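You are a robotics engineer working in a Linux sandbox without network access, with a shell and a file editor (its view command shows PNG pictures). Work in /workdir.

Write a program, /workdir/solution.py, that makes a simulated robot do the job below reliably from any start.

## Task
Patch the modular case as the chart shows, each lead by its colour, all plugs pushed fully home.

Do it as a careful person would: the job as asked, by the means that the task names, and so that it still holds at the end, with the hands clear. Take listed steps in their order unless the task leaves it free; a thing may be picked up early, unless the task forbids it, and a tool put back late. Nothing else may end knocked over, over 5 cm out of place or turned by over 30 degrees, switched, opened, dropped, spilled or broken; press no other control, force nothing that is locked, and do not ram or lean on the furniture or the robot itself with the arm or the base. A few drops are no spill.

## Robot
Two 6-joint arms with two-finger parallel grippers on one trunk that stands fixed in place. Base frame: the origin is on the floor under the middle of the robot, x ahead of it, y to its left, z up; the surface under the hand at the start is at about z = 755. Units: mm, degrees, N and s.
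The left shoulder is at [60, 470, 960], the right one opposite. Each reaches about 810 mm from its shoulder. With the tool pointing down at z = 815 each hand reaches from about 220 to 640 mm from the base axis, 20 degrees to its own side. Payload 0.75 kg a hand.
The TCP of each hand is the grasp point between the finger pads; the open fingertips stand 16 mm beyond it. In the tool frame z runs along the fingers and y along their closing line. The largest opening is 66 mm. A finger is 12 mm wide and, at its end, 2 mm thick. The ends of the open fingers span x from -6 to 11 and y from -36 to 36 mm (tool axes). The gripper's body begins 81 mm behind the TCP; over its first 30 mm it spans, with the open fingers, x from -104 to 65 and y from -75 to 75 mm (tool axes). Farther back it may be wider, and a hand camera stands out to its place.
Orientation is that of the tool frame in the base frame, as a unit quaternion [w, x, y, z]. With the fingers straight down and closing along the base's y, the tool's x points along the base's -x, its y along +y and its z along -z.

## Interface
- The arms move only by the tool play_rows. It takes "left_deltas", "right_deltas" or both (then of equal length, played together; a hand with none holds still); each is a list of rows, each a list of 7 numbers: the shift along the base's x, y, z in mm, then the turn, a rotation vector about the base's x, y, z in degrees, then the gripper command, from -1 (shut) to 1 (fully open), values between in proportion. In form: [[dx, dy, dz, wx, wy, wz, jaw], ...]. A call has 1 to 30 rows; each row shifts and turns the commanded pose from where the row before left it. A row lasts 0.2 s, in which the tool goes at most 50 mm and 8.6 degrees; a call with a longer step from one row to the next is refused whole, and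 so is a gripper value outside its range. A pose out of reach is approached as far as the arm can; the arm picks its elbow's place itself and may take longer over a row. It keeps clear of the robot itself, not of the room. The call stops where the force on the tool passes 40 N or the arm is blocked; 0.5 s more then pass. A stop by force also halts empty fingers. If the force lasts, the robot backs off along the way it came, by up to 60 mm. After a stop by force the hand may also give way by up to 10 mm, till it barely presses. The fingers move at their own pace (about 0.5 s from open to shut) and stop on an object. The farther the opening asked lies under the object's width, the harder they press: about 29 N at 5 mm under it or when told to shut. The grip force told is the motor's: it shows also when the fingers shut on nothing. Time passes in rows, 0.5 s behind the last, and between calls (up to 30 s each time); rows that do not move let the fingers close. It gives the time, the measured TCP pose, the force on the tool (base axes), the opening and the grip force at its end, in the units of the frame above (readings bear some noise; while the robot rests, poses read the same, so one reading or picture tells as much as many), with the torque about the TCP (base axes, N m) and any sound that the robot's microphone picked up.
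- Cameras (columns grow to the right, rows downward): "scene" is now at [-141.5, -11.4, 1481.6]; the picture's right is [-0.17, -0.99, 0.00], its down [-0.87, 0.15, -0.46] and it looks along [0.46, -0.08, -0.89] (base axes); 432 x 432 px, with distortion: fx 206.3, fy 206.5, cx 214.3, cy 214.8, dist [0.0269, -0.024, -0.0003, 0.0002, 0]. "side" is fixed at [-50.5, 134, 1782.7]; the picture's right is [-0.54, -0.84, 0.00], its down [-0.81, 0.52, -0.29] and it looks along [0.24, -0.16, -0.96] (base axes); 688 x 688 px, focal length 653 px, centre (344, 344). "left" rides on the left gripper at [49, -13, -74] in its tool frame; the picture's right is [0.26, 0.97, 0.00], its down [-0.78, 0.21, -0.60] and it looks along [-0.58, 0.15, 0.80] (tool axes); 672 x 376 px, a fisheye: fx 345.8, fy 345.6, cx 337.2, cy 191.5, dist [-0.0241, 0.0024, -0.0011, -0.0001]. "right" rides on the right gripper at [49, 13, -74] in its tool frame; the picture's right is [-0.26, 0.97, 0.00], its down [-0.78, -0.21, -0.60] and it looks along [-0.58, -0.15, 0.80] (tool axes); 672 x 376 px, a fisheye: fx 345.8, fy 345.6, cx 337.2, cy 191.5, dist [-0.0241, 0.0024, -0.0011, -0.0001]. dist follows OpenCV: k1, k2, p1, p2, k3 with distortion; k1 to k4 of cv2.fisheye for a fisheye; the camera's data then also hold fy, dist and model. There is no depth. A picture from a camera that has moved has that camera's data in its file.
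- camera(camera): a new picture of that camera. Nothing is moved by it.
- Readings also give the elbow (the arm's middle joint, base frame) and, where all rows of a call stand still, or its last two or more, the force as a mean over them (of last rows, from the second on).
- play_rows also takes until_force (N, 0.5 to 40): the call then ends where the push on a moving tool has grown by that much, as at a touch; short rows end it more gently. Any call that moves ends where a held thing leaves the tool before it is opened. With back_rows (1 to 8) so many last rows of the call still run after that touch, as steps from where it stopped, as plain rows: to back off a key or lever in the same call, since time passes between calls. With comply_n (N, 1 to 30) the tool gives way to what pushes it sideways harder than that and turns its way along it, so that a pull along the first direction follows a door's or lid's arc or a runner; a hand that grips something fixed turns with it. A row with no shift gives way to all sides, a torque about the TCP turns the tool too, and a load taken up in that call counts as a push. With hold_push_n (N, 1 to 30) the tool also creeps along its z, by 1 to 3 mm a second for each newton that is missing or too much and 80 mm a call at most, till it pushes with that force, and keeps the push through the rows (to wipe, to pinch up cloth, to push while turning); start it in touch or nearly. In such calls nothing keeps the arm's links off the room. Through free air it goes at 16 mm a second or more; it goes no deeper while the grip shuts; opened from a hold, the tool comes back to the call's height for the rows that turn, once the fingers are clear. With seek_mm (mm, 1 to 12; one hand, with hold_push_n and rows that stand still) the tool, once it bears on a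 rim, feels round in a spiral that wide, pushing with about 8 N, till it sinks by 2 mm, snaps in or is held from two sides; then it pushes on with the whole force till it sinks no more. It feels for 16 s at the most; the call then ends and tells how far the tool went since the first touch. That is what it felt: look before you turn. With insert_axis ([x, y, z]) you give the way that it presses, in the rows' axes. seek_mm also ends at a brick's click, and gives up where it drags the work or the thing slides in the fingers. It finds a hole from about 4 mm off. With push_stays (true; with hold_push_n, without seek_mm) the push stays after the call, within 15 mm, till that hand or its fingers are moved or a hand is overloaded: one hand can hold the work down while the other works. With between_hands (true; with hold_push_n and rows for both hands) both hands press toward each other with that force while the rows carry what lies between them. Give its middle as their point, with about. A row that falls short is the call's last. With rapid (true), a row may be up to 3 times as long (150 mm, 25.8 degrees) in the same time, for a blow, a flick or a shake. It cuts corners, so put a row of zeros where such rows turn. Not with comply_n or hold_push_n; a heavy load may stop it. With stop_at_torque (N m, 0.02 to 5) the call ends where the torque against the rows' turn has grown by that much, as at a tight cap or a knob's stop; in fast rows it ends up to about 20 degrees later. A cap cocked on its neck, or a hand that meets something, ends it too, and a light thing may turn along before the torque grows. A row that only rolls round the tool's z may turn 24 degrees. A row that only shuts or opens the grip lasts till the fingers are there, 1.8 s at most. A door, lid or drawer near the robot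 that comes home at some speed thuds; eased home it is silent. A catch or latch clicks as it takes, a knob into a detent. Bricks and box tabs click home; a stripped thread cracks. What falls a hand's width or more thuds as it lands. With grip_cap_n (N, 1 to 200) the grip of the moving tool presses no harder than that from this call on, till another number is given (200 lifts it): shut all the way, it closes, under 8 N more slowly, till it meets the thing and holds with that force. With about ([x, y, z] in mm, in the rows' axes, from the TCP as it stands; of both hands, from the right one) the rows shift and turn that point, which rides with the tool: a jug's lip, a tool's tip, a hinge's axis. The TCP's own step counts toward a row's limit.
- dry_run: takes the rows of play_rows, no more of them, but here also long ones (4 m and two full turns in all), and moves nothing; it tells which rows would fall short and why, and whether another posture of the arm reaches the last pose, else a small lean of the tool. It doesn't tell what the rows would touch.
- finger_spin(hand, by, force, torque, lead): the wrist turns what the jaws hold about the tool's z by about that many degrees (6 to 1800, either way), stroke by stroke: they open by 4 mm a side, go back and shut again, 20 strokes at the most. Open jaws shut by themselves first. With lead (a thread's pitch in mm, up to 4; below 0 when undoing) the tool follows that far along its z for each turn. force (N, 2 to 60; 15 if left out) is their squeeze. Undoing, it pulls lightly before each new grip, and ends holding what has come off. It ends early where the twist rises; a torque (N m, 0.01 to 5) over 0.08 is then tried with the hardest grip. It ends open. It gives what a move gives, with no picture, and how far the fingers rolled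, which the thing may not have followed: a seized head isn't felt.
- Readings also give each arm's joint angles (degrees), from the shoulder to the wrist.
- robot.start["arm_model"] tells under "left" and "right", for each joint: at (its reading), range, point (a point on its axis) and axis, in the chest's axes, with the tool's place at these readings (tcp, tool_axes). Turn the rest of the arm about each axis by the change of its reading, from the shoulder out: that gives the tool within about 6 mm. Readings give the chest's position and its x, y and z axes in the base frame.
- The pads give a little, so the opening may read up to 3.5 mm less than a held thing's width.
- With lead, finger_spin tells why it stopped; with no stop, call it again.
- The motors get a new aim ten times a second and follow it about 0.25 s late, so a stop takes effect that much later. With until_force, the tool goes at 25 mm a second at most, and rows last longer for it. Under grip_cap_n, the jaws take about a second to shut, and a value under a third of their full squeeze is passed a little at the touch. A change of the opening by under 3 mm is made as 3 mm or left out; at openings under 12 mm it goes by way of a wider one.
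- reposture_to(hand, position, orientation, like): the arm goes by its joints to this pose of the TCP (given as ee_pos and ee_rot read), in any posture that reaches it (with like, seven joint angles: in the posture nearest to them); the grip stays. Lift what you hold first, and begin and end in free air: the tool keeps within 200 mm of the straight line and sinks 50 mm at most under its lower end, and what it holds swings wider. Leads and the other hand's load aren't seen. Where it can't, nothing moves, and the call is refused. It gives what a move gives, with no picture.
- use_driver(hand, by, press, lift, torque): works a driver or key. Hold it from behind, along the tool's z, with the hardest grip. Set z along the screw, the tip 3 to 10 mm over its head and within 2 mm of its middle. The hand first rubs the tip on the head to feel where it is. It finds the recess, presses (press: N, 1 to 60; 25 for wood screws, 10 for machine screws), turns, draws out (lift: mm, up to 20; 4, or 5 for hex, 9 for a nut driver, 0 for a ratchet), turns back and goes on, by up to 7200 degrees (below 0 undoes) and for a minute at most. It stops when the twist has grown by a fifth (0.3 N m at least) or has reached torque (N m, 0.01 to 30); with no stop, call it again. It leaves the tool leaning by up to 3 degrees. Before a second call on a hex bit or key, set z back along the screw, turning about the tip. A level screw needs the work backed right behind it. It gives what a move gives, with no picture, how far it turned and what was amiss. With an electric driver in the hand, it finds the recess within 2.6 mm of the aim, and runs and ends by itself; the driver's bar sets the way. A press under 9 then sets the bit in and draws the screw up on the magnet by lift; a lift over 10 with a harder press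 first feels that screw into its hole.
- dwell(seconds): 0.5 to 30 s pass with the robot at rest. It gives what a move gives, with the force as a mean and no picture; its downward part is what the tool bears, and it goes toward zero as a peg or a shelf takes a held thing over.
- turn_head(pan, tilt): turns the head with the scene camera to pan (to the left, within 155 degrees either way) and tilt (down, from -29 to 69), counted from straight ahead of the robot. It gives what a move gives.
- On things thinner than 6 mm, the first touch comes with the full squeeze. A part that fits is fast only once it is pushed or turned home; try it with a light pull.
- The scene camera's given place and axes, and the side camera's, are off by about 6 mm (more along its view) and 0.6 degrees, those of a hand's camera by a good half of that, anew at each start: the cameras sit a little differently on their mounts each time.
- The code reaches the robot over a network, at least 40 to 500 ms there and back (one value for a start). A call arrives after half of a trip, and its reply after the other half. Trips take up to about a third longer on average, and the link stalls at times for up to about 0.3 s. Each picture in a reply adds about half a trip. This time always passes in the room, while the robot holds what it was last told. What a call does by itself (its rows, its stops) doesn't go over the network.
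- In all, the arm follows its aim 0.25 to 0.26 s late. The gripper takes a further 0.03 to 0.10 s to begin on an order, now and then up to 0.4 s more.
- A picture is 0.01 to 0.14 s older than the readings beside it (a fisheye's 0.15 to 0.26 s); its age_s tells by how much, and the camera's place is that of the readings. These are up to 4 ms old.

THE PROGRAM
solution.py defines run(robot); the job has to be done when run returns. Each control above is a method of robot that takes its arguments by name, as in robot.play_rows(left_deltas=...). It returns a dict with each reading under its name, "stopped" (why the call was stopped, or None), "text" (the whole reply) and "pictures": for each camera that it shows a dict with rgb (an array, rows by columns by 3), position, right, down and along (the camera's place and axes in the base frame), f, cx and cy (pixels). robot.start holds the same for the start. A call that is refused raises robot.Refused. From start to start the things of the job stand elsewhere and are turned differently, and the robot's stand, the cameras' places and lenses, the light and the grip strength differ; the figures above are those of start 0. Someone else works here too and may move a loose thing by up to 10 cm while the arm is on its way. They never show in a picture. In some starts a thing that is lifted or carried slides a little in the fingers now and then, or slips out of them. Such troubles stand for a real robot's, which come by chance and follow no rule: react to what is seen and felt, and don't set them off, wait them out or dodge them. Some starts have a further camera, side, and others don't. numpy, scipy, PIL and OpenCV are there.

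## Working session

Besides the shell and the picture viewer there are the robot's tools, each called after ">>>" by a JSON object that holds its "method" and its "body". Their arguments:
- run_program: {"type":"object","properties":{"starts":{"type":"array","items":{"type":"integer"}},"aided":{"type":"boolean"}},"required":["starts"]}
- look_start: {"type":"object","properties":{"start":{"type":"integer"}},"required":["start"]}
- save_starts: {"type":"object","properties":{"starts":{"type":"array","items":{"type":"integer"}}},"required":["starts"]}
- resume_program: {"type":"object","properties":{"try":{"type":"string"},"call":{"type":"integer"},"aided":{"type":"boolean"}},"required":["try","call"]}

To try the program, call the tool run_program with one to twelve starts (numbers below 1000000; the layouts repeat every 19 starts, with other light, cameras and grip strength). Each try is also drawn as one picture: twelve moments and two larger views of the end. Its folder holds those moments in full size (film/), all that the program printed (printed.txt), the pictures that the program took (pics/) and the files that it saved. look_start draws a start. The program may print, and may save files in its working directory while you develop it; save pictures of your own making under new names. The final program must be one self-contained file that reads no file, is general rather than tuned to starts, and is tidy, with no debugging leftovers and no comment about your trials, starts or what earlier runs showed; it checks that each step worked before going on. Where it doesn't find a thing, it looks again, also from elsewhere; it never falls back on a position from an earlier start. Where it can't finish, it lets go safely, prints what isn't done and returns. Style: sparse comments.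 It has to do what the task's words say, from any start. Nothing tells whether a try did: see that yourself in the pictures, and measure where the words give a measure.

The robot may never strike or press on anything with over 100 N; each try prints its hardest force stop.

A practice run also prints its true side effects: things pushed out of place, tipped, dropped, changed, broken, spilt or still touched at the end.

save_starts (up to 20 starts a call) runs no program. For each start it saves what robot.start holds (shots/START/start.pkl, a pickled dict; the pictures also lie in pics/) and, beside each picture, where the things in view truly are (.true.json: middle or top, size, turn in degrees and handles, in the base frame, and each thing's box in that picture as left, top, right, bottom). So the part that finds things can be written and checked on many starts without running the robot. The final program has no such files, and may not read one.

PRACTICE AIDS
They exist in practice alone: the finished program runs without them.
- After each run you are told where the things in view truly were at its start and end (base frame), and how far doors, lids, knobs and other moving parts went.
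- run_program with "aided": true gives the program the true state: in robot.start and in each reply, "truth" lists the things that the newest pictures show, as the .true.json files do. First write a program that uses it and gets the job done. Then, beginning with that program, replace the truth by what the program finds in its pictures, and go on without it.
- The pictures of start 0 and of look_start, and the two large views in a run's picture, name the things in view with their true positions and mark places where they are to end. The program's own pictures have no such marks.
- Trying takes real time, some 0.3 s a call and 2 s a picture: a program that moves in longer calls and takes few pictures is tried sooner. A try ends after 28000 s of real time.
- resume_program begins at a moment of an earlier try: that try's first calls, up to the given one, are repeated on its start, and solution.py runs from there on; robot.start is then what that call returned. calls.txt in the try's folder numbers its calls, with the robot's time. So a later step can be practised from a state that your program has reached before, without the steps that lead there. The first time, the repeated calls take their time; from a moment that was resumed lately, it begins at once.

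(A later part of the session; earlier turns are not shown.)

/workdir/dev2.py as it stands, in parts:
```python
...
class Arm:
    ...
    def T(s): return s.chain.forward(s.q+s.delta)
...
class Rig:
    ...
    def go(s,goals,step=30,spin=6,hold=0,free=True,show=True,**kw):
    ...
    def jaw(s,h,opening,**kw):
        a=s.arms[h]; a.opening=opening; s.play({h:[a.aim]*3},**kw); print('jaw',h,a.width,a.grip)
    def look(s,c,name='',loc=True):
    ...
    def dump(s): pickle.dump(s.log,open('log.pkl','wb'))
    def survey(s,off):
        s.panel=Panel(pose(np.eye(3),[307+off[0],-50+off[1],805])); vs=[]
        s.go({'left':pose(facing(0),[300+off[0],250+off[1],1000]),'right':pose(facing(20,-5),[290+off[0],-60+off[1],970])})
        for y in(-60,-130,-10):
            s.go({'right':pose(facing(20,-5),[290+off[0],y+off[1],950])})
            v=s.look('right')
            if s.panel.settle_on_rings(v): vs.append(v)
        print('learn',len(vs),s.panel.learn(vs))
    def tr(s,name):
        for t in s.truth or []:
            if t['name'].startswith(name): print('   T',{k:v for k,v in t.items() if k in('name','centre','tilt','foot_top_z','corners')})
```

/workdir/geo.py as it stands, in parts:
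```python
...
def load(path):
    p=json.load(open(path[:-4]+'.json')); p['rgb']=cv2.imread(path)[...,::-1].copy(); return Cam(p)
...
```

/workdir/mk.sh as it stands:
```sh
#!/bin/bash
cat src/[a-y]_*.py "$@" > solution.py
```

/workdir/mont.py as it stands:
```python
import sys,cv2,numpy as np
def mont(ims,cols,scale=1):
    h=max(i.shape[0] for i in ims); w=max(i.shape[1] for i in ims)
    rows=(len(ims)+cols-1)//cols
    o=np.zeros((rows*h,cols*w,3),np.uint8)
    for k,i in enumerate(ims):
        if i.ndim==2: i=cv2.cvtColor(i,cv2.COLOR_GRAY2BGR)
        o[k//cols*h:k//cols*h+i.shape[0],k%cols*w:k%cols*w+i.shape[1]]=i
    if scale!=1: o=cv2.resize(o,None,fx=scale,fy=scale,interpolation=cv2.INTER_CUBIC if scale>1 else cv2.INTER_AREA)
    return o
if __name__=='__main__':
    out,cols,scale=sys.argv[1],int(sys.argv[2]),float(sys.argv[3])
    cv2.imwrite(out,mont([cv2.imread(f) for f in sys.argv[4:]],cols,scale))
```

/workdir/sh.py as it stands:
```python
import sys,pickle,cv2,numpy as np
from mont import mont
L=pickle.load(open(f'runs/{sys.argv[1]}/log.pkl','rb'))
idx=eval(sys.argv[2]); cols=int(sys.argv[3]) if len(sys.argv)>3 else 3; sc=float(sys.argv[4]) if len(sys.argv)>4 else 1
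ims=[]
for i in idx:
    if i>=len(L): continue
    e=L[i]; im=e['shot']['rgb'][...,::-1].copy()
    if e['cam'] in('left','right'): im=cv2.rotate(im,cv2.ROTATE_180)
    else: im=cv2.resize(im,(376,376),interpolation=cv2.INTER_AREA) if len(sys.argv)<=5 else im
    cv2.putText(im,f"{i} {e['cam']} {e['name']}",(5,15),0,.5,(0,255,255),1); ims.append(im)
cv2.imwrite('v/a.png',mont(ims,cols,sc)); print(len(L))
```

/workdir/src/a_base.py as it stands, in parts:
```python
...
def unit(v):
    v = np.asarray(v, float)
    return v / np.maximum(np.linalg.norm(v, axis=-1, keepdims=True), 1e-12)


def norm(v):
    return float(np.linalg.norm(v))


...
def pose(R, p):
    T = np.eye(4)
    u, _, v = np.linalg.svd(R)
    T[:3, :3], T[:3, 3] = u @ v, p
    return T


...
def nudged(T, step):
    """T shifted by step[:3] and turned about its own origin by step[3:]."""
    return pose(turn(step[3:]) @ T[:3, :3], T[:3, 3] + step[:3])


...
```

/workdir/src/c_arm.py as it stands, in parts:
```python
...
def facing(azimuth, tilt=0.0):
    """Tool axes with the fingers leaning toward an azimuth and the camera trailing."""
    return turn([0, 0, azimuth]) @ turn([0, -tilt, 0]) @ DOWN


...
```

View /workdir/v/a.png

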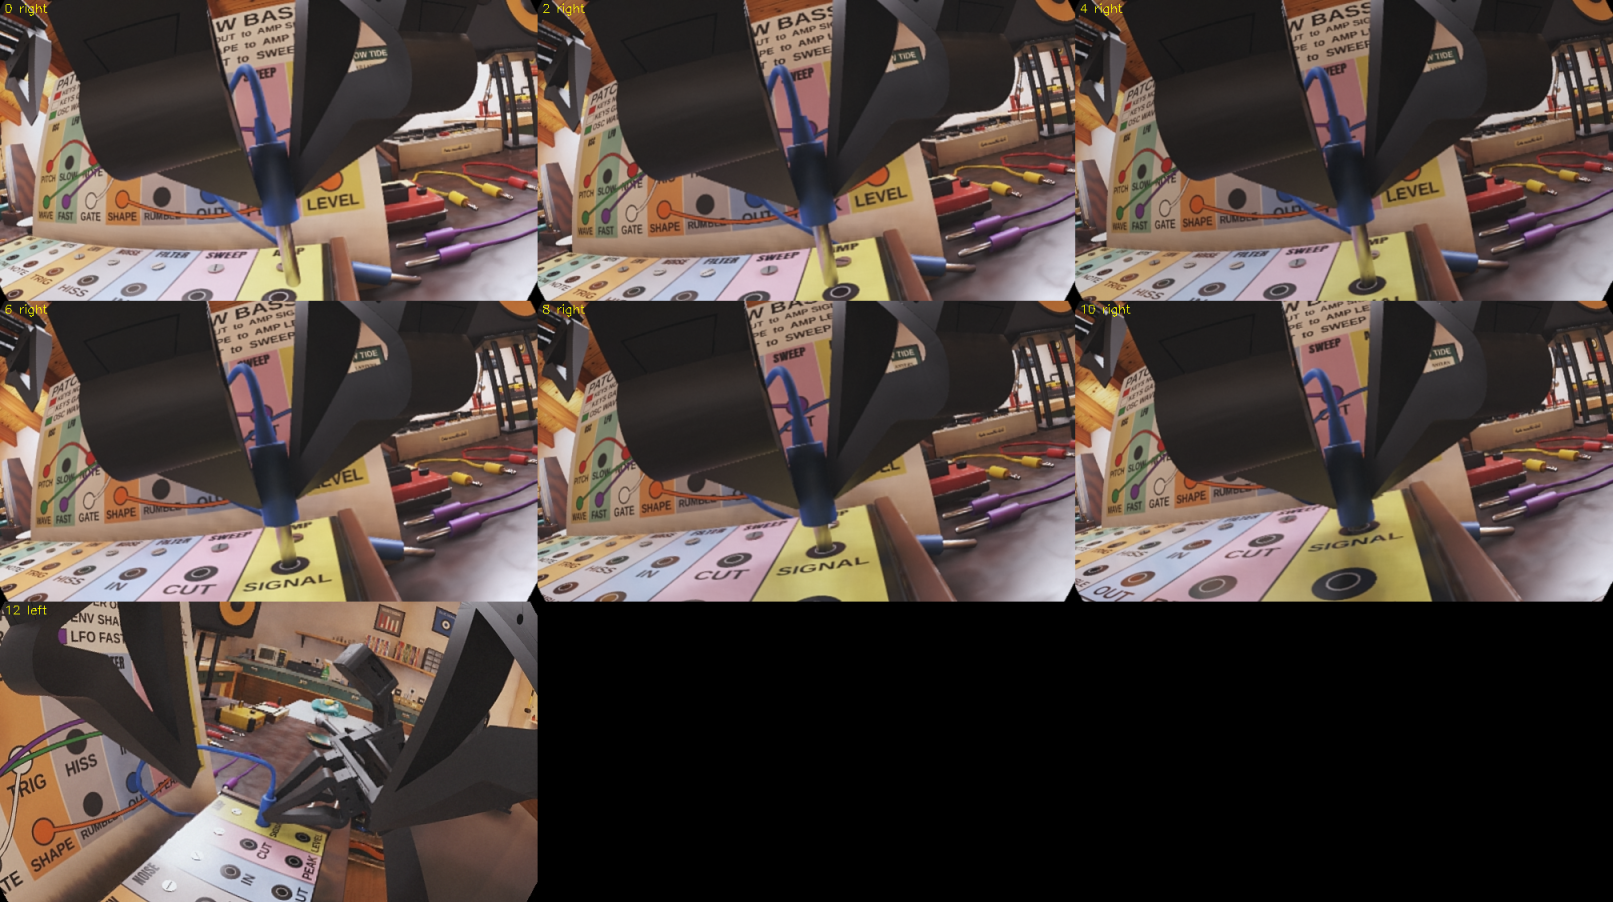

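View /workdir/runs/007_start0/film.png

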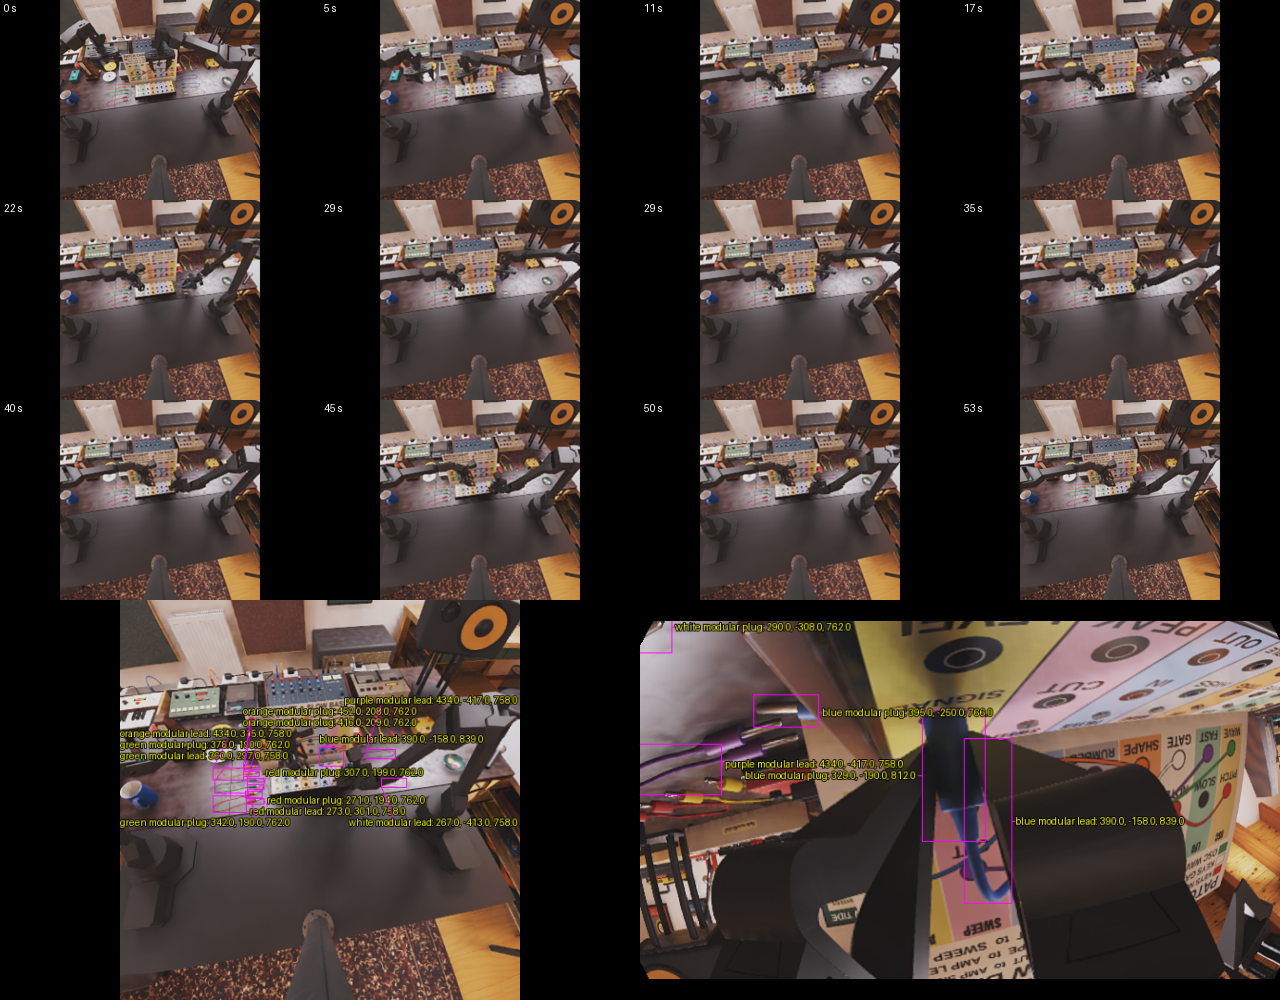

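```bash
cd /workdir && cat e4.py e5.py; python3 sh.py 005_start0 "range(0,40)" 6 0.4; python3 - <<'E'
import pickle,json
for s in (0,9,18):
    st=pickle.load(open(f'/workdir/shots/{s}/start.pkl','rb')); print(s,st['left_ee_pos'],list(st['pictures']))
    import glob
    f=glob.glob(f'/workdir/shots/{s}/pics/*scene.true.json')[0]
    for t in json.load(open(f)) if isinstance(json.load(open(f)),list) else json.load(open(f))['things']: print('  ',{k:v for k,v in t.items() if k not in('box',)})
E
```

```text
def run(robot):
    r=Rig(robot)
    try: main(r)
    finally: r.dump()
def main(r):
    R=r.arms['right']; Lf=r.arms['left']; R.opening=0
    r.go({'right':pose(facing(0),[300,-300,1000]),'left':pose(facing(-90,55),[300,20,1000])},step=20); r.look('left'); r.tr('blue')
    r.go({'right':pose(facing(0),[300,-300,1120])},step=20,hold=8); r.look('left'); r.tr('blue')
    r.go({'right':pose(facing(0,45),[360,-300,1120])},step=20,hold=8); r.look('left'); r.tr('blue')
    r.go({'right':pose(facing(0,85),[380,-300,1080])},step=20,hold=8); r.look('left'); r.tr('blue')
    r.go({'right':pose(facing(0,85),[380,-300,960])},step=15,hold=4); r.look('left'); r.tr('blue')
    r.go({'right':pose(facing(0,85),[380,-300,900])},step=15,hold=4); r.look('left'); r.tr('blue')
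def run(robot):
    r=Rig(robot)
    try: main(r)
    finally: r.dump()
def plug(r,name,near):
    P=[t for t in r.truth if t['name']==name+' modular plug']; t=min(P,key=lambda t:norm(np.array(t['centre'])-near))
    return np.array(t['centre']),t
def main(r):
    r.survey((0,0)); R=r.arms['right']; Lf=r.arms['left']
    R.opening=30
    r.go({'right':pose(facing(-45,-15),[320,-150,900]),'left':pose(facing(-60,20),[280,60,930])}); r.look('left')
    r.go({'right':pose(facing(30,10),[300,-150,880])}); r.look('right')
    p=np.array([326.5,-313,800.]); O=facing(-95,-38)
    r.go({'right':pose(O,p+[0,-10,60])}); r.go({'right':pose(O,p)}); r.look('right','above'); r.look('left')
    r.go({'right':pose(O,p-[0,0,17])},step=10); r.look('right')
    r.go({'right':pose(O,p-[0,0,36])},step=2,free=False,until_force=5); r.look('right')
    r.go({'right':pose(O,R.T[:3,3]+[0,0,1.5])})
    r.jaw('right',0); r.look('right','held'); r.look('left'); r.tr('blue')
    r.go({'right':pose(O,p+[0,0,60])},step=15); r.look('right'); r.look('left'); r.tr('blue')
    r.go({'right':pose(facing(-20,0),[320,-270,900])},step=15); 
    r.go({'right':pose(facing(45,52),[322,-196,880])},step=15); r.look('right'); r.look('left'); r.tr('blue')
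    r.go({'right':pose(facing(45,52),[322,-196,875])},step=15); r.look('right'); r.look('left'); r.look('side'); r.tr('blue')
6
0 [301.9, 186.3, 1092.0] ['scene', 'right', 'left', 'side']
   {'name': 'red modular lead', 'centre': [273.0, 301.0, 758.0], 'corners': [[273.0, 362.0, 757.0], [250.0, 357.0, 757.0], [266.0, 226.0, 762.0], [302.0, 232.0, 762.0]], 'top_z': 762.0}
   {'name': 'red modular plug', 'centre': [271.0, 194.0, 762.0], 'size': [14.0, 14.0, 70.0], 'yaw': 57.0, 'tilt': 90, 'foot_top_z': [755.0, 769.0]}
   {'name': 'red modular plug', 'centre': [307.0, 199.0, 762.0], 'size': [14.0, 14.0, 70.0], 'yaw': -180.0, 'tilt': 90, 'foot_top_z': [755.0, 769.0]}
   {'name': 'white modular lead', 'centre': [267.0, -413.0, 758.0], 'corners': [[253.0, -339.0, 762.0], [251.0, -470.0, 757.0], [277.0, -472.0, 757.0], [289.0, -341.0, 762.0]], 'top_z': 762.0}
   {'name': 'white modular plug', 'centre': [254.0, -306.0, 762.0], 'size': [14.0, 14.0, 70.0], 'yaw': 143.0, 'tilt': 90, 'foot_top_z': [755.0, 769.0]}
   {'name': 'white modular plug', 'centre': [290.0, -308.0, 762.0], 'size': [14.0, 14.0, 70.0], 'yaw': 36.0, 'tilt': 90, 'foot_top_z': [755.0, 769.0]}
   {'name': 'green modular lead', 'centre': [360.0, 297.0, 758.0], 'corners': [[372.0, 360.0, 757.0], [347.0, 361.0, 757.0], [342.0, 223.0, 762.0], [378.0, 223.0, 762.0]], 'top_z': 762.0}
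   {'name': 'green modular plug', 'centre': [342.0, 190.0, 762.0], 'size': [14.0, 14.0, 70.0], 'yaw': 11.0, 'tilt': 90, 'foot_top_z': [755.0, 769.0]}
   {'name': 'green modular plug', 'centre': [378.0, 190.0, 762.0], 'size': [14.0, 14.0, 70.0], 'yaw': 167.0, 'tilt': 90, 'foot_top_z': [755.0, 769.0]}
   {'name': 'blue modular lead', 'centre': [336.0, -408.0, 758.0], 'corners': [[325.0, -334.0, 762.0], [318.0, -464.0, 757.0], [344.0, -468.0, 757.0], [361.0, -337.0, 762.0]], 'top_z': 762.0}
   {'name': 'blue modular plug', 'centre': [328.0, -301.0, 762.0], 'size': [14.0, 14.0, 70.0], 'yaw': 159.0, 'tilt': 90, 'foot_top_z': [755.0, 769.0]}
   {'name': 'blue modular plug', 'centre': [364.0, -304.0, 762.0], 'size': [14.0, 14.0, 70.0], 'yaw': 50.0, 'tilt': 90, 'foot_top_z': [755.0, 769.0]}
   {'name': 'orange modular lead', 'centre': [434.0, 315.0, 758.0], 'corners': [[445.0, 375.0, 757.0], [421.0, 373.0, 757.0], [416.0, 242.0, 762.0], [452.0, 241.0, 762.0]], 'top_z': 762.0}
   {'name': 'orange modular plug', 'centre': [416.0, 209.0, 762.0], 'size': [14.0, 14.0, 70.0], 'yaw': 12.0, 'tilt': 90, 'foot_top_z': [755.0, 769.0]}
   {'name': 'orange modular plug', 'centre': [452.0, 208.0, 762.0], 'size': [14.0, 14.0, 70.0], 'yaw': 173.0, 'tilt': 90, 'foot_top_z': [755.0, 769.0]}
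   {'name': 'purple modular lead', 'centre': [434.0, -417.0, 758.0], 'corners': [[452.0, -344.0, 762.0], [416.0, -343.0, 762.0], [421.0, -480.0, 757.0], [450.0, -478.0, 757.0]], 'top_z': 762.0}
9 [327.1, 136.9, 1037.2] ['scene', 'right', 'left', 'side']
   {'name': 'red modular lead', 'centre': [291.0, 331.0, 758.0], 'corners': [[286.0, 391.0, 757.0], [263.0, 261.0, 762.0], [298.0, 256.0, 762.0], [309.0, 389.0, 757.0]], 'top_z': 762.0}
   {'name': 'red modular plug', 'centre': [258.0, 229.0, 762.0], 'size': [14.0, 14.0, 70.0], 'yaw': 45.0, 'tilt': 90, 'foot_top_z': [755.0, 769.0]}
   {'name': 'red modular plug', 'centre': [293.0, 223.0, 762.0], 'size': [14.0, 14.0, 70.0], 'yaw': 163.0, 'tilt': 90, 'foot_top_z': [755.0, 769.0]}
   {'name': 'white modular lead', 'centre': [287.0, -377.0, 758.0], 'corners': [[297.0, -302.0, 762.0], [261.0, -306.0, 762.0], [280.0, -436.0, 757.0], [306.0, -434.0, 757.0]], 'top_z': 762.0}
   {'name': 'white modular plug', 'centre': [258.0, -273.0, 762.0], 'size': [14.0, 14.0, 70.0], 'yaw': 152.0, 'tilt': 90, 'foot_top_z': [755.0, 769.0]}
   {'name': 'white modular plug', 'centre': [294.0, -270.0, 762.0], 'size': [14.0, 14.0, 70.0], 'yaw': 45.0, 'tilt': 90, 'foot_top_z': [755.0, 769.0]}
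   {'name': 'green modular lead', 'centre': [363.0, 306.0, 758.0], 'corners': [[376.0, 370.0, 757.0], [351.0, 371.0, 757.0], [344.0, 233.0, 762.0], [380.0, 232.0, 762.0]], 'top_z': 762.0}
   {'name': 'green modular plug', 'centre': [344.0, 200.0, 762.0], 'size': [14.0, 14.0, 70.0], 'yaw': 12.0, 'tilt': 90, 'foot_top_z': [755.0, 769.0]}
   {'name': 'green modular plug', 'centre': [380.0, 199.0, 762.0], 'size': [14.0, 14.0, 70.0], 'yaw': 166.0, 'tilt': 90, 'foot_top_z': [755.0, 769.0]}
   {'name': 'blue modular lead', 'centre': [353.0, -422.0, 758.0], 'corners': [[339.0, -348.0, 762.0], [337.0, -479.0, 757.0], [364.0, -482.0, 757.0], [375.0, -350.0, 762.0]], 'top_z': 762.0}
   {'name': 'blue modular plug', 'centre': [340.0, -315.0, 762.0], 'size': [14.0, 14.0, 70.0], 'yaw': 162.0, 'tilt': 90, 'foot_top_z': [755.0, 769.0]}
   {'name': 'blue modular plug', 'centre': [376.0, -317.0, 762.0], 'size': [14.0, 14.0, 70.0], 'yaw': 52.0, 'tilt': 90, 'foot_top_z': [755.0, 769.0]}
   {'name': 'orange modular lead', 'centre': [434.0, 315.0, 758.0], 'corners': [[445.0, 375.0, 757.0], [421.0, 373.0, 757.0], [416.0, 242.0, 762.0], [452.0, 241.0, 762.0]], 'top_z': 762.0}
   {'name': 'orange modular plug', 'centre': [416.0, 209.0, 762.0], 'size': [14.0, 14.0, 70.0], 'yaw': 12.0, 'tilt': 90, 'foot_top_z': [755.0, 769.0]}
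   {'name': 'orange modular plug', 'centre': [452.0, 208.0, 762.0], 'size': [14.0, 14.0, 70.0], 'yaw': 173.0, 'tilt': 90, 'foot_top_z': [755.0, 769.0]}
   {'name': 'purple modular lead', 'centre': [434.0, -417.0, 758.0], 'corners': [[452.0, -344.0, 762.0], [416.0, -343.0, 762.0], [421.0, -480.0, 757.0], [450.0, -478.0, 757.0]], 'top_z': 762.0}
18 [327.3, 135.6, 1034.3] ['scene', 'right', 'left', 'side']
   {'name': 'red modular lead', 'centre': [297.0, 302.0, 758.0], 'corners': [[295.0, 362.0, 757.0], [264.0, 234.0, 762.0], [299.0, 227.0, 762.0], [319.0, 359.0, 757.0]], 'top_z': 762.0}
   {'name': 'red modular plug', 'centre': [257.0, 202.0, 762.0], 'size': [14.0, 14.0, 70.0], 'yaw': 131.0, 'tilt': 90, 'foot_top_z': [755.0, 769.0]}
   {'name': 'red modular plug', 'centre': [292.0, 194.0, 762.0], 'size': [14.0, 14.0, 70.0], 'yaw': 159.0, 'tilt': 90, 'foot_top_z': [755.0, 769.0]}
   {'name': 'white modular lead', 'centre': [250.0, -403.0, 758.0], 'corners': [[245.0, -328.0, 762.0], [224.0, -454.0, 757.0], [253.0, -463.0, 757.0], [281.0, -334.0, 762.0]], 'top_z': 762.0}
   {'name': 'white modular plug', 'centre': [251.0, -295.0, 762.0], 'size': [14.0, 14.0, 70.0], 'yaw': 146.0, 'tilt': 90, 'foot_top_z': [755.0, 769.0]}
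   {'name': 'white modular plug', 'centre': [286.0, -302.0, 762.0], 'size': [14.0, 14.0, 70.0], 'yaw': 17.0, 'tilt': 90, 'foot_top_z': [755.0, 769.0]}
   {'name': 'green modular lead', 'centre': [360.0, 297.0, 758.0], 'corners': [[372.0, 360.0, 757.0], [347.0, 361.0, 757.0], [342.0, 223.0, 762.0], [378.0, 223.0, 762.0]], 'top_z': 762.0}
   {'name': 'green modular plug', 'centre': [342.0, 190.0, 762.0], 'size': [14.0, 14.0, 70.0], 'yaw': 11.0, 'tilt': 90, 'foot_top_z': [755.0, 769.0]}
   {'name': 'green modular plug', 'centre': [378.0, 190.0, 762.0], 'size': [14.0, 14.0, 70.0], 'yaw': 167.0, 'tilt': 90, 'foot_top_z': [755.0, 769.0]}
   {'name': 'blue modular lead', 'centre': [347.0, -389.0, 758.0], 'corners': [[333.0, -315.0, 762.0], [332.0, -446.0, 757.0], [359.0, -448.0, 757.0], [369.0, -316.0, 762.0]], 'top_z': 762.0}
   {'name': 'blue modular plug', 'centre': [334.0, -282.0, 762.0], 'size': [14.0, 14.0, 70.0], 'yaw': 160.0, 'tilt': 90, 'foot_top_z': [755.0, 769.0]}
   {'name': 'blue modular plug', 'centre': [370.0, -283.0, 762.0], 'size': [14.0, 14.0, 70.0], 'yaw': 20.0, 'tilt': 90, 'foot_top_z': [755.0, 769.0]}
   {'name': 'orange modular lead', 'centre': [434.0, 315.0, 758.0], 'corners': [[445.0, 375.0, 757.0], [421.0, 373.0, 757.0], [416.0, 242.0, 762.0], [452.0, 241.0, 762.0]], 'top_z': 762.0}
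   {'name': 'orange modular plug', 'centre': [416.0, 209.0, 762.0], 'size': [14.0, 14.0, 70.0], 'yaw': 12.0, 'tilt': 90, 'foot_top_z': [755.0, 769.0]}
   {'name': 'orange modular plug', 'centre': [452.0, 208.0, 762.0], 'size': [14.0, 14.0, 70.0], 'yaw': 173.0, 'tilt': 90, 'foot_top_z': [755.0, 769.0]}
   {'name': 'purple modular lead', 'centre': [434.0, -417.0, 758.0], 'corners': [[452.0, -344.0, 762.0], [416.0, -343.0, 762.0], [421.0, -480.0, 757.0], [450.0, -478.0, 757.0]], 'top_z': 762.0}
```

View /workdir/v/a.png

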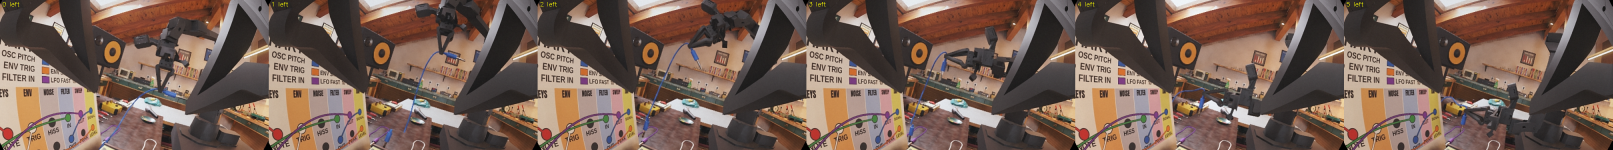

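```bash
cd /workdir && python3 sh.py 005_start0 "range(0,6)" 3 0.9; cut -c1-260 runs/005_start0/printed.txt | tail -40
```

```text
6
   >> ['stops so far: 1, the hardest at 64 N']
t=27.2 right at [ 302.7 -298.8  999.1] miss=[ 2.7  1.2 -0.9 -0.3  0.5  0. ] F=[ 0.1  0.7 -6.9] w=1.9 g=29.0 q=[ 35.2 -10.  112.9   0.   77.7  35.2]
t=27.2 left at [ 302.2   18.3 1001.8] miss=[ 2.2 -1.7  1.8  0.2  0.   0.6] F=[  6.9 -10.7  -0.7] w=66.0 g=0.1 q=[ 50.2   8.9 106.8  64.6  34.9 -85.2]
   T {'name': 'blue modular lead', 'centre': [364.0, -314.0, 901.0], 'corners': [[395.0, -254.0, 797.0], [289.0, -297.0, 990.0], [377.0, -354.0, 905.0], [382.0, -351.0, 888.0]]}
   T {'name': 'blue modular plug', 'centre': [256.0, -297.0, 989.0], 'tilt': 88, 'foot_top_z': [980.0, 997.0]}
   T {'name': 'blue modular plug', 'centre': [397.0, -228.0, 777.0], 'tilt': 53, 'foot_top_z': [749.0, 805.0]}
   >> ['stops so far: 1, the hardest at 64 N']
t=30.9 right at [ 301.3 -297.2 1118.7] miss=[ 1.3  2.8 -1.3  0.   0.1  0.1] F=[-7.9 -6.6 -8.1] w=1.9 g=28.9 q=[ 35.6 -10.9  90.8   0.1 100.3  35.4]
   T {'name': 'blue modular lead', 'centre': [328.0, -308.0, 988.0], 'corners': [[288.0, -295.0, 1109.0], [288.0, -295.0, 1109.0], [337.0, -326.0, 984.0], [335.0, -315.0, 1026.0]]}
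   T {'name': 'blue modular plug', 'centre': [255.0, -295.0, 1108.0], 'tilt': 87, 'foot_top_z': [1099.0, 1116.0]}
   T {'name': 'blue modular plug', 'centre': [326.0, -300.0, 812.0], 'tilt': 5, 'foot_top_z': [776.0, 848.0]}
   >> ['stops so far: 1, the hardest at 64 N']
t=34.8 right at [ 357.5 -298.4 1121. ] miss=[-2.5  1.6  1.   0.  -0.   1.1] F=[6.9 6.7 5.8] w=1.9 g=28.5 q=[ 47.2 -24.4 113.6 -35.5  61.3  55.2]
   T {'name': 'blue modular lead', 'centre': [403.0, -297.0, 1002.0], 'corners': [[416.0, -273.0, 863.0], [354.0, -297.0, 1105.0], [354.0, -297.0, 1105.0], [412.0, -315.0, 998.0]]}
   T {'name': 'blue modular plug', 'centre': [332.0, -297.0, 1081.0], 'tilt': 42, 'foot_top_z': [1050.0, 1111.0]}
   T {'name': 'blue modular plug', 'centre': [415.0, -269.0, 830.0], 'tilt': 7, 'foot_top_z': [794.0, 866.0]}
   >> ['stops so far: 1, the hardest at 64 N']
t=38.4 right at [ 381.1 -302.3 1078. ] miss=[ 1.1 -2.3 -2.  -0.4  0.1  0.1] F=[0.2 0.5 5.3] w=1.9 g=29.8 q=[  53.9  -19.1  142.9 -107.4   57.5  126.8]
   T {'name': 'blue modular lead', 'centre': [424.0, -314.0, 970.0], 'corners': [[435.0, -301.0, 829.0], [389.0, -304.0, 1064.0], [389.0, -304.0, 1064.0], [433.0, -331.0, 967.0]]}
   T {'name': 'blue modular plug', 'centre': [387.0, -305.0, 1030.0], 'tilt': 3, 'foot_top_z': [995.0, 1066.0]}
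   T {'name': 'blue modular plug', 'centre': [434.0, -300.0, 796.0], 'tilt': 3, 'foot_top_z': [761.0, 831.0]}
   >> ['stops so far: 1, the hardest at 64 N']
t=41.5 right at [ 378.5 -299.9  959.8] miss=[-1.5  0.1 -0.2 -0.2 -0.1  0.3] F=[2.1 0.8 6.7] w=2.0 g=29.4 q=[  54.8    5.6  151.1 -121.4   72.1  159.9]
   T {'name': 'blue modular lead', 'centre': [464.0, -335.0, 902.0], 'corners': [[387.0, -304.0, 946.0], [387.0, -304.0, 946.0], [496.0, -366.0, 913.0], [505.0, -347.0, 867.0]]}
   T {'name': 'blue modular plug', 'centre': [385.0, -304.0, 913.0], 'tilt': 3, 'foot_top_z': [877.0, 948.0]}
   T {'name': 'blue modular plug', 'centre': [445.0, -306.0, 777.0], 'tilt': 53, 'foot_top_z': [749.0, 805.0]}
   >> ['stops so far: 1, the hardest at 64 N']
t=43.8 right at [ 382.9 -300.3  900.3] miss=[ 2.9 -0.3  0.3  0.5 -0.2 -0.3] F=[-3.9 -4.5  7.2] w=2.0 g=29.0 q=[  54.1   22.5  149.6 -124.8   80.6  174. ]
   T {'name': 'blue modular lead', 'centre': [469.0, -345.0, 871.0], 'corners': [[391.0, -305.0, 887.0], [391.0, -305.0, 887.0], [502.0, -381.0, 894.0], [516.0, -361.0, 855.0]]}
   T {'name': 'blue modular plug', 'centre': [389.0, -305.0, 853.0], 'tilt': 3, 'foot_top_z': [818.0, 889.0]}
   T {'name': 'blue modular plug', 'centre': [445.0, -308.0, 774.0], 'tilt': 60, 'foot_top_z': [750.0, 798.0]}
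```

View /workdir/v/a.png

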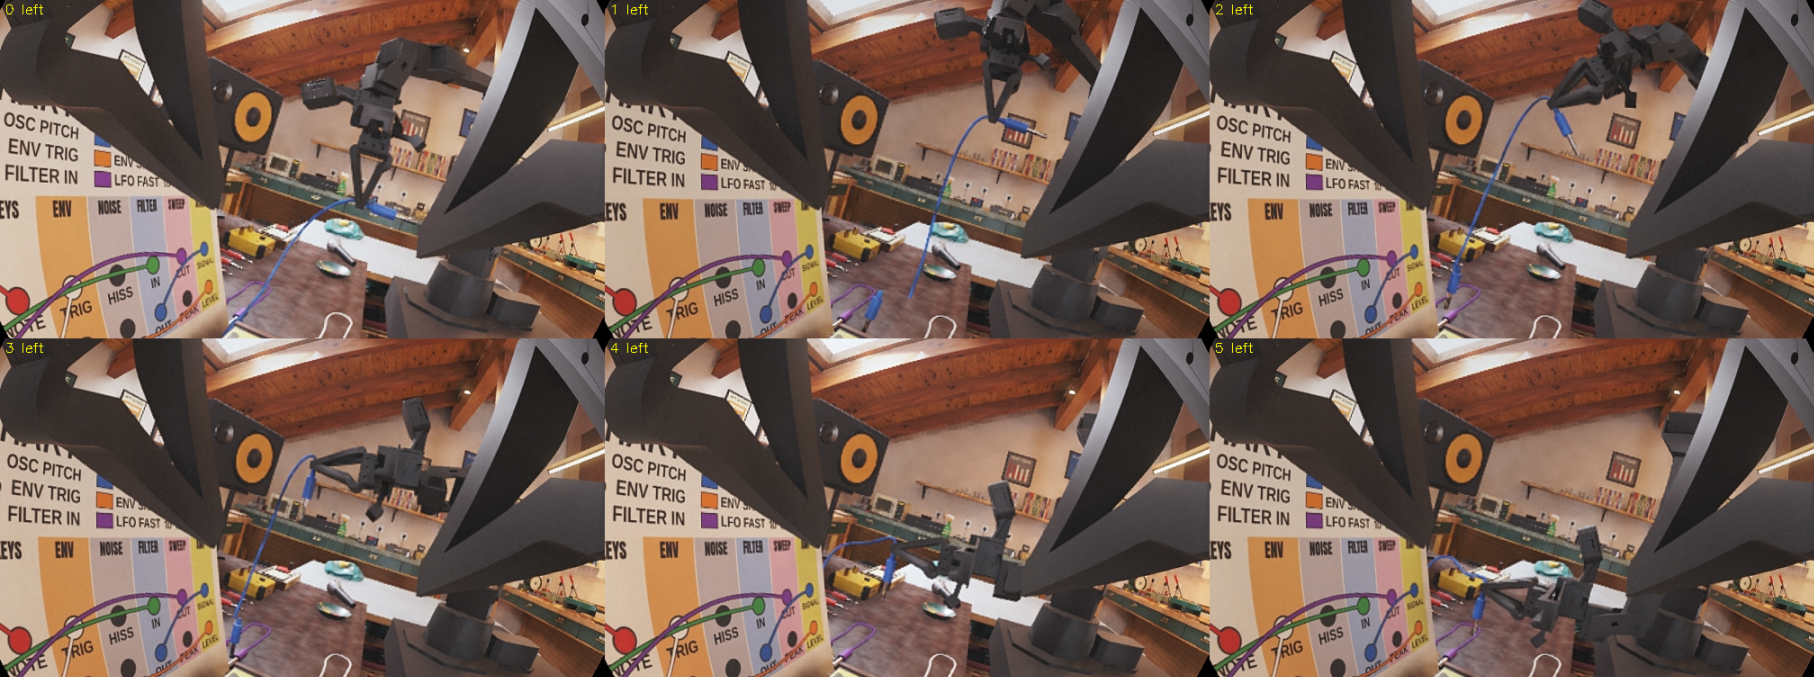

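```bash
cd /workdir && cat > e7.py <<'E'
def run(robot):
    r=Rig(robot); t0=time.time(); print('wall start',t0)
    z=robot.start['left_ee_pos'][2]
    try: {1092:pivot,1037:dangle,1034:drop}[int(z+.5)](r)
    finally: r.dump(); print('wall',time.time()-t0,time.time())
def plug(r,name,near):
    P=[t for t in r.truth if t['name']==name+' modular plug']
    if not P: return None,None,None
    t=min(P,key=lambda t:norm(np.array(t['centre'])-near))
    L=[t for t in r.truth if t['name']==name+' modular lead'][0]
    c=np.array(t['centre']); rear=min(np.array(L['corners']),key=lambda k:abs(norm(k-c)-33))
    return c,unit(c-rear),t['tilt']
def grab(r,p,O):
    R=r.arms['right']; R.opening=26; p=np.array([p[0],p[1],800.])
    r.go({'right':pose(facing(30,10),[300,-150,880]),'left':pose(facing(-80,45),[300,-20,930])}); r.look('right')
    r.go({'right':pose(O,p+[0,-10,60])}); r.go({'right':pose(O,p)}); r.look('right','above')
    r.go({'right':pose(O,p-[0,0,17])},step=10)
    r.go({'right':pose(O,p-[0,0,36])},step=2,free=False,until_force=5)
    r.go({'right':pose(O,R.T[:3,3]+[0,0,1.5])})
    r.jaw('right',0); r.look('right','held'); r.tr('blue')
    return R
def pivot(r):
    r.survey((0,0)); O=facing(-95,-20)
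    R=grab(r,(327,-314),O)
    r.go({'right':pose(O,[327,-320,830])},step=15)
    r.go({'right':pose(facing(-90,30),[327,-272,836])},step=15); r.look('right'); r.look('left'); r.tr('blue')
    for k,(t,y) in enumerate([(30,-258),(22,-254),(14,-250),(7,-246),(0,-242)]):
        r.go({'right':pose(facing(-90,t),[327,y,840])},step=3,spin=2,free=False); r.look('right'); r.tr('blue')
    r.look('left')
    r.go({'right':pose(facing(-90,0),[327,-255,880])},step=15); r.look('right'); r.look('left'); r.tr('blue')
def dangle(r):
    r.survey((0,0)); O=facing(-92,0)
    R=grab(r,(338,-415),O)
    r.go({'right':pose(O,[338,-400,900])},step=15); r.look('left'); r.tr('blue')
    r.go({'right':pose(O,[338,-380,1100])},step=15); r.look('left'); r.tr('blue')
    r.go({'right':pose(facing(90,0),[300,-300,1150]),'left':pose(facing(-90,55),[300,40,1020])},step=15); 
    for k in range(10):
        r.look('left'); print(r.last['time']); r.tr('blue'); r.last=r.robot.dwell(seconds=0.5 if k<7 else 3)
    r.go({'right':pose(facing(90,60),[300,-200,1150])},step=15)
    for k in range(3):
        r.look('left'); print(r.last['time']); r.tr('blue'); r.last=r.robot.dwell(seconds=1)
def drop(r):
    r.survey((0,0)); O=facing(-92,0)
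    R=grab(r,(332.5,-362),O); J=np.array([328,-190,805.])
    r.go({'right':pose(O,[332,-340,900])},step=15); r.look('right'); r.look('left'); r.tr('blue')
    r.go({'right':pose(facing(-90,15),[328,-225,935])},step=15)
    for k in range(4):
        r.look('right'); c,d,tilt=plug(r,'blue',J+[0,0,50]); print(c,d,tilt)
        tip=c+35*d; r.go({'right':nudged(R.T,np.r_[J+[0,0,5]-tip,0,0,0])},step=8,hold=4)
    r.look('right'); r.look('left'); r.tr('blue')
    for k in range(4):
        r.go({'right':nudged(R.T,np.r_[0,0,-8,0,0,0])},step=3); r.look('right'); r.tr('blue')
    r.jaw('right',40); r.look('right'); r.go({'right':nudged(R.T,np.r_[0,0,50,0,0,0])},step=10);  r.look('right'); r.look('left'); r.tr('blue')
E
./mk.sh dev2.py e7.py
```

```text
(no output)
```

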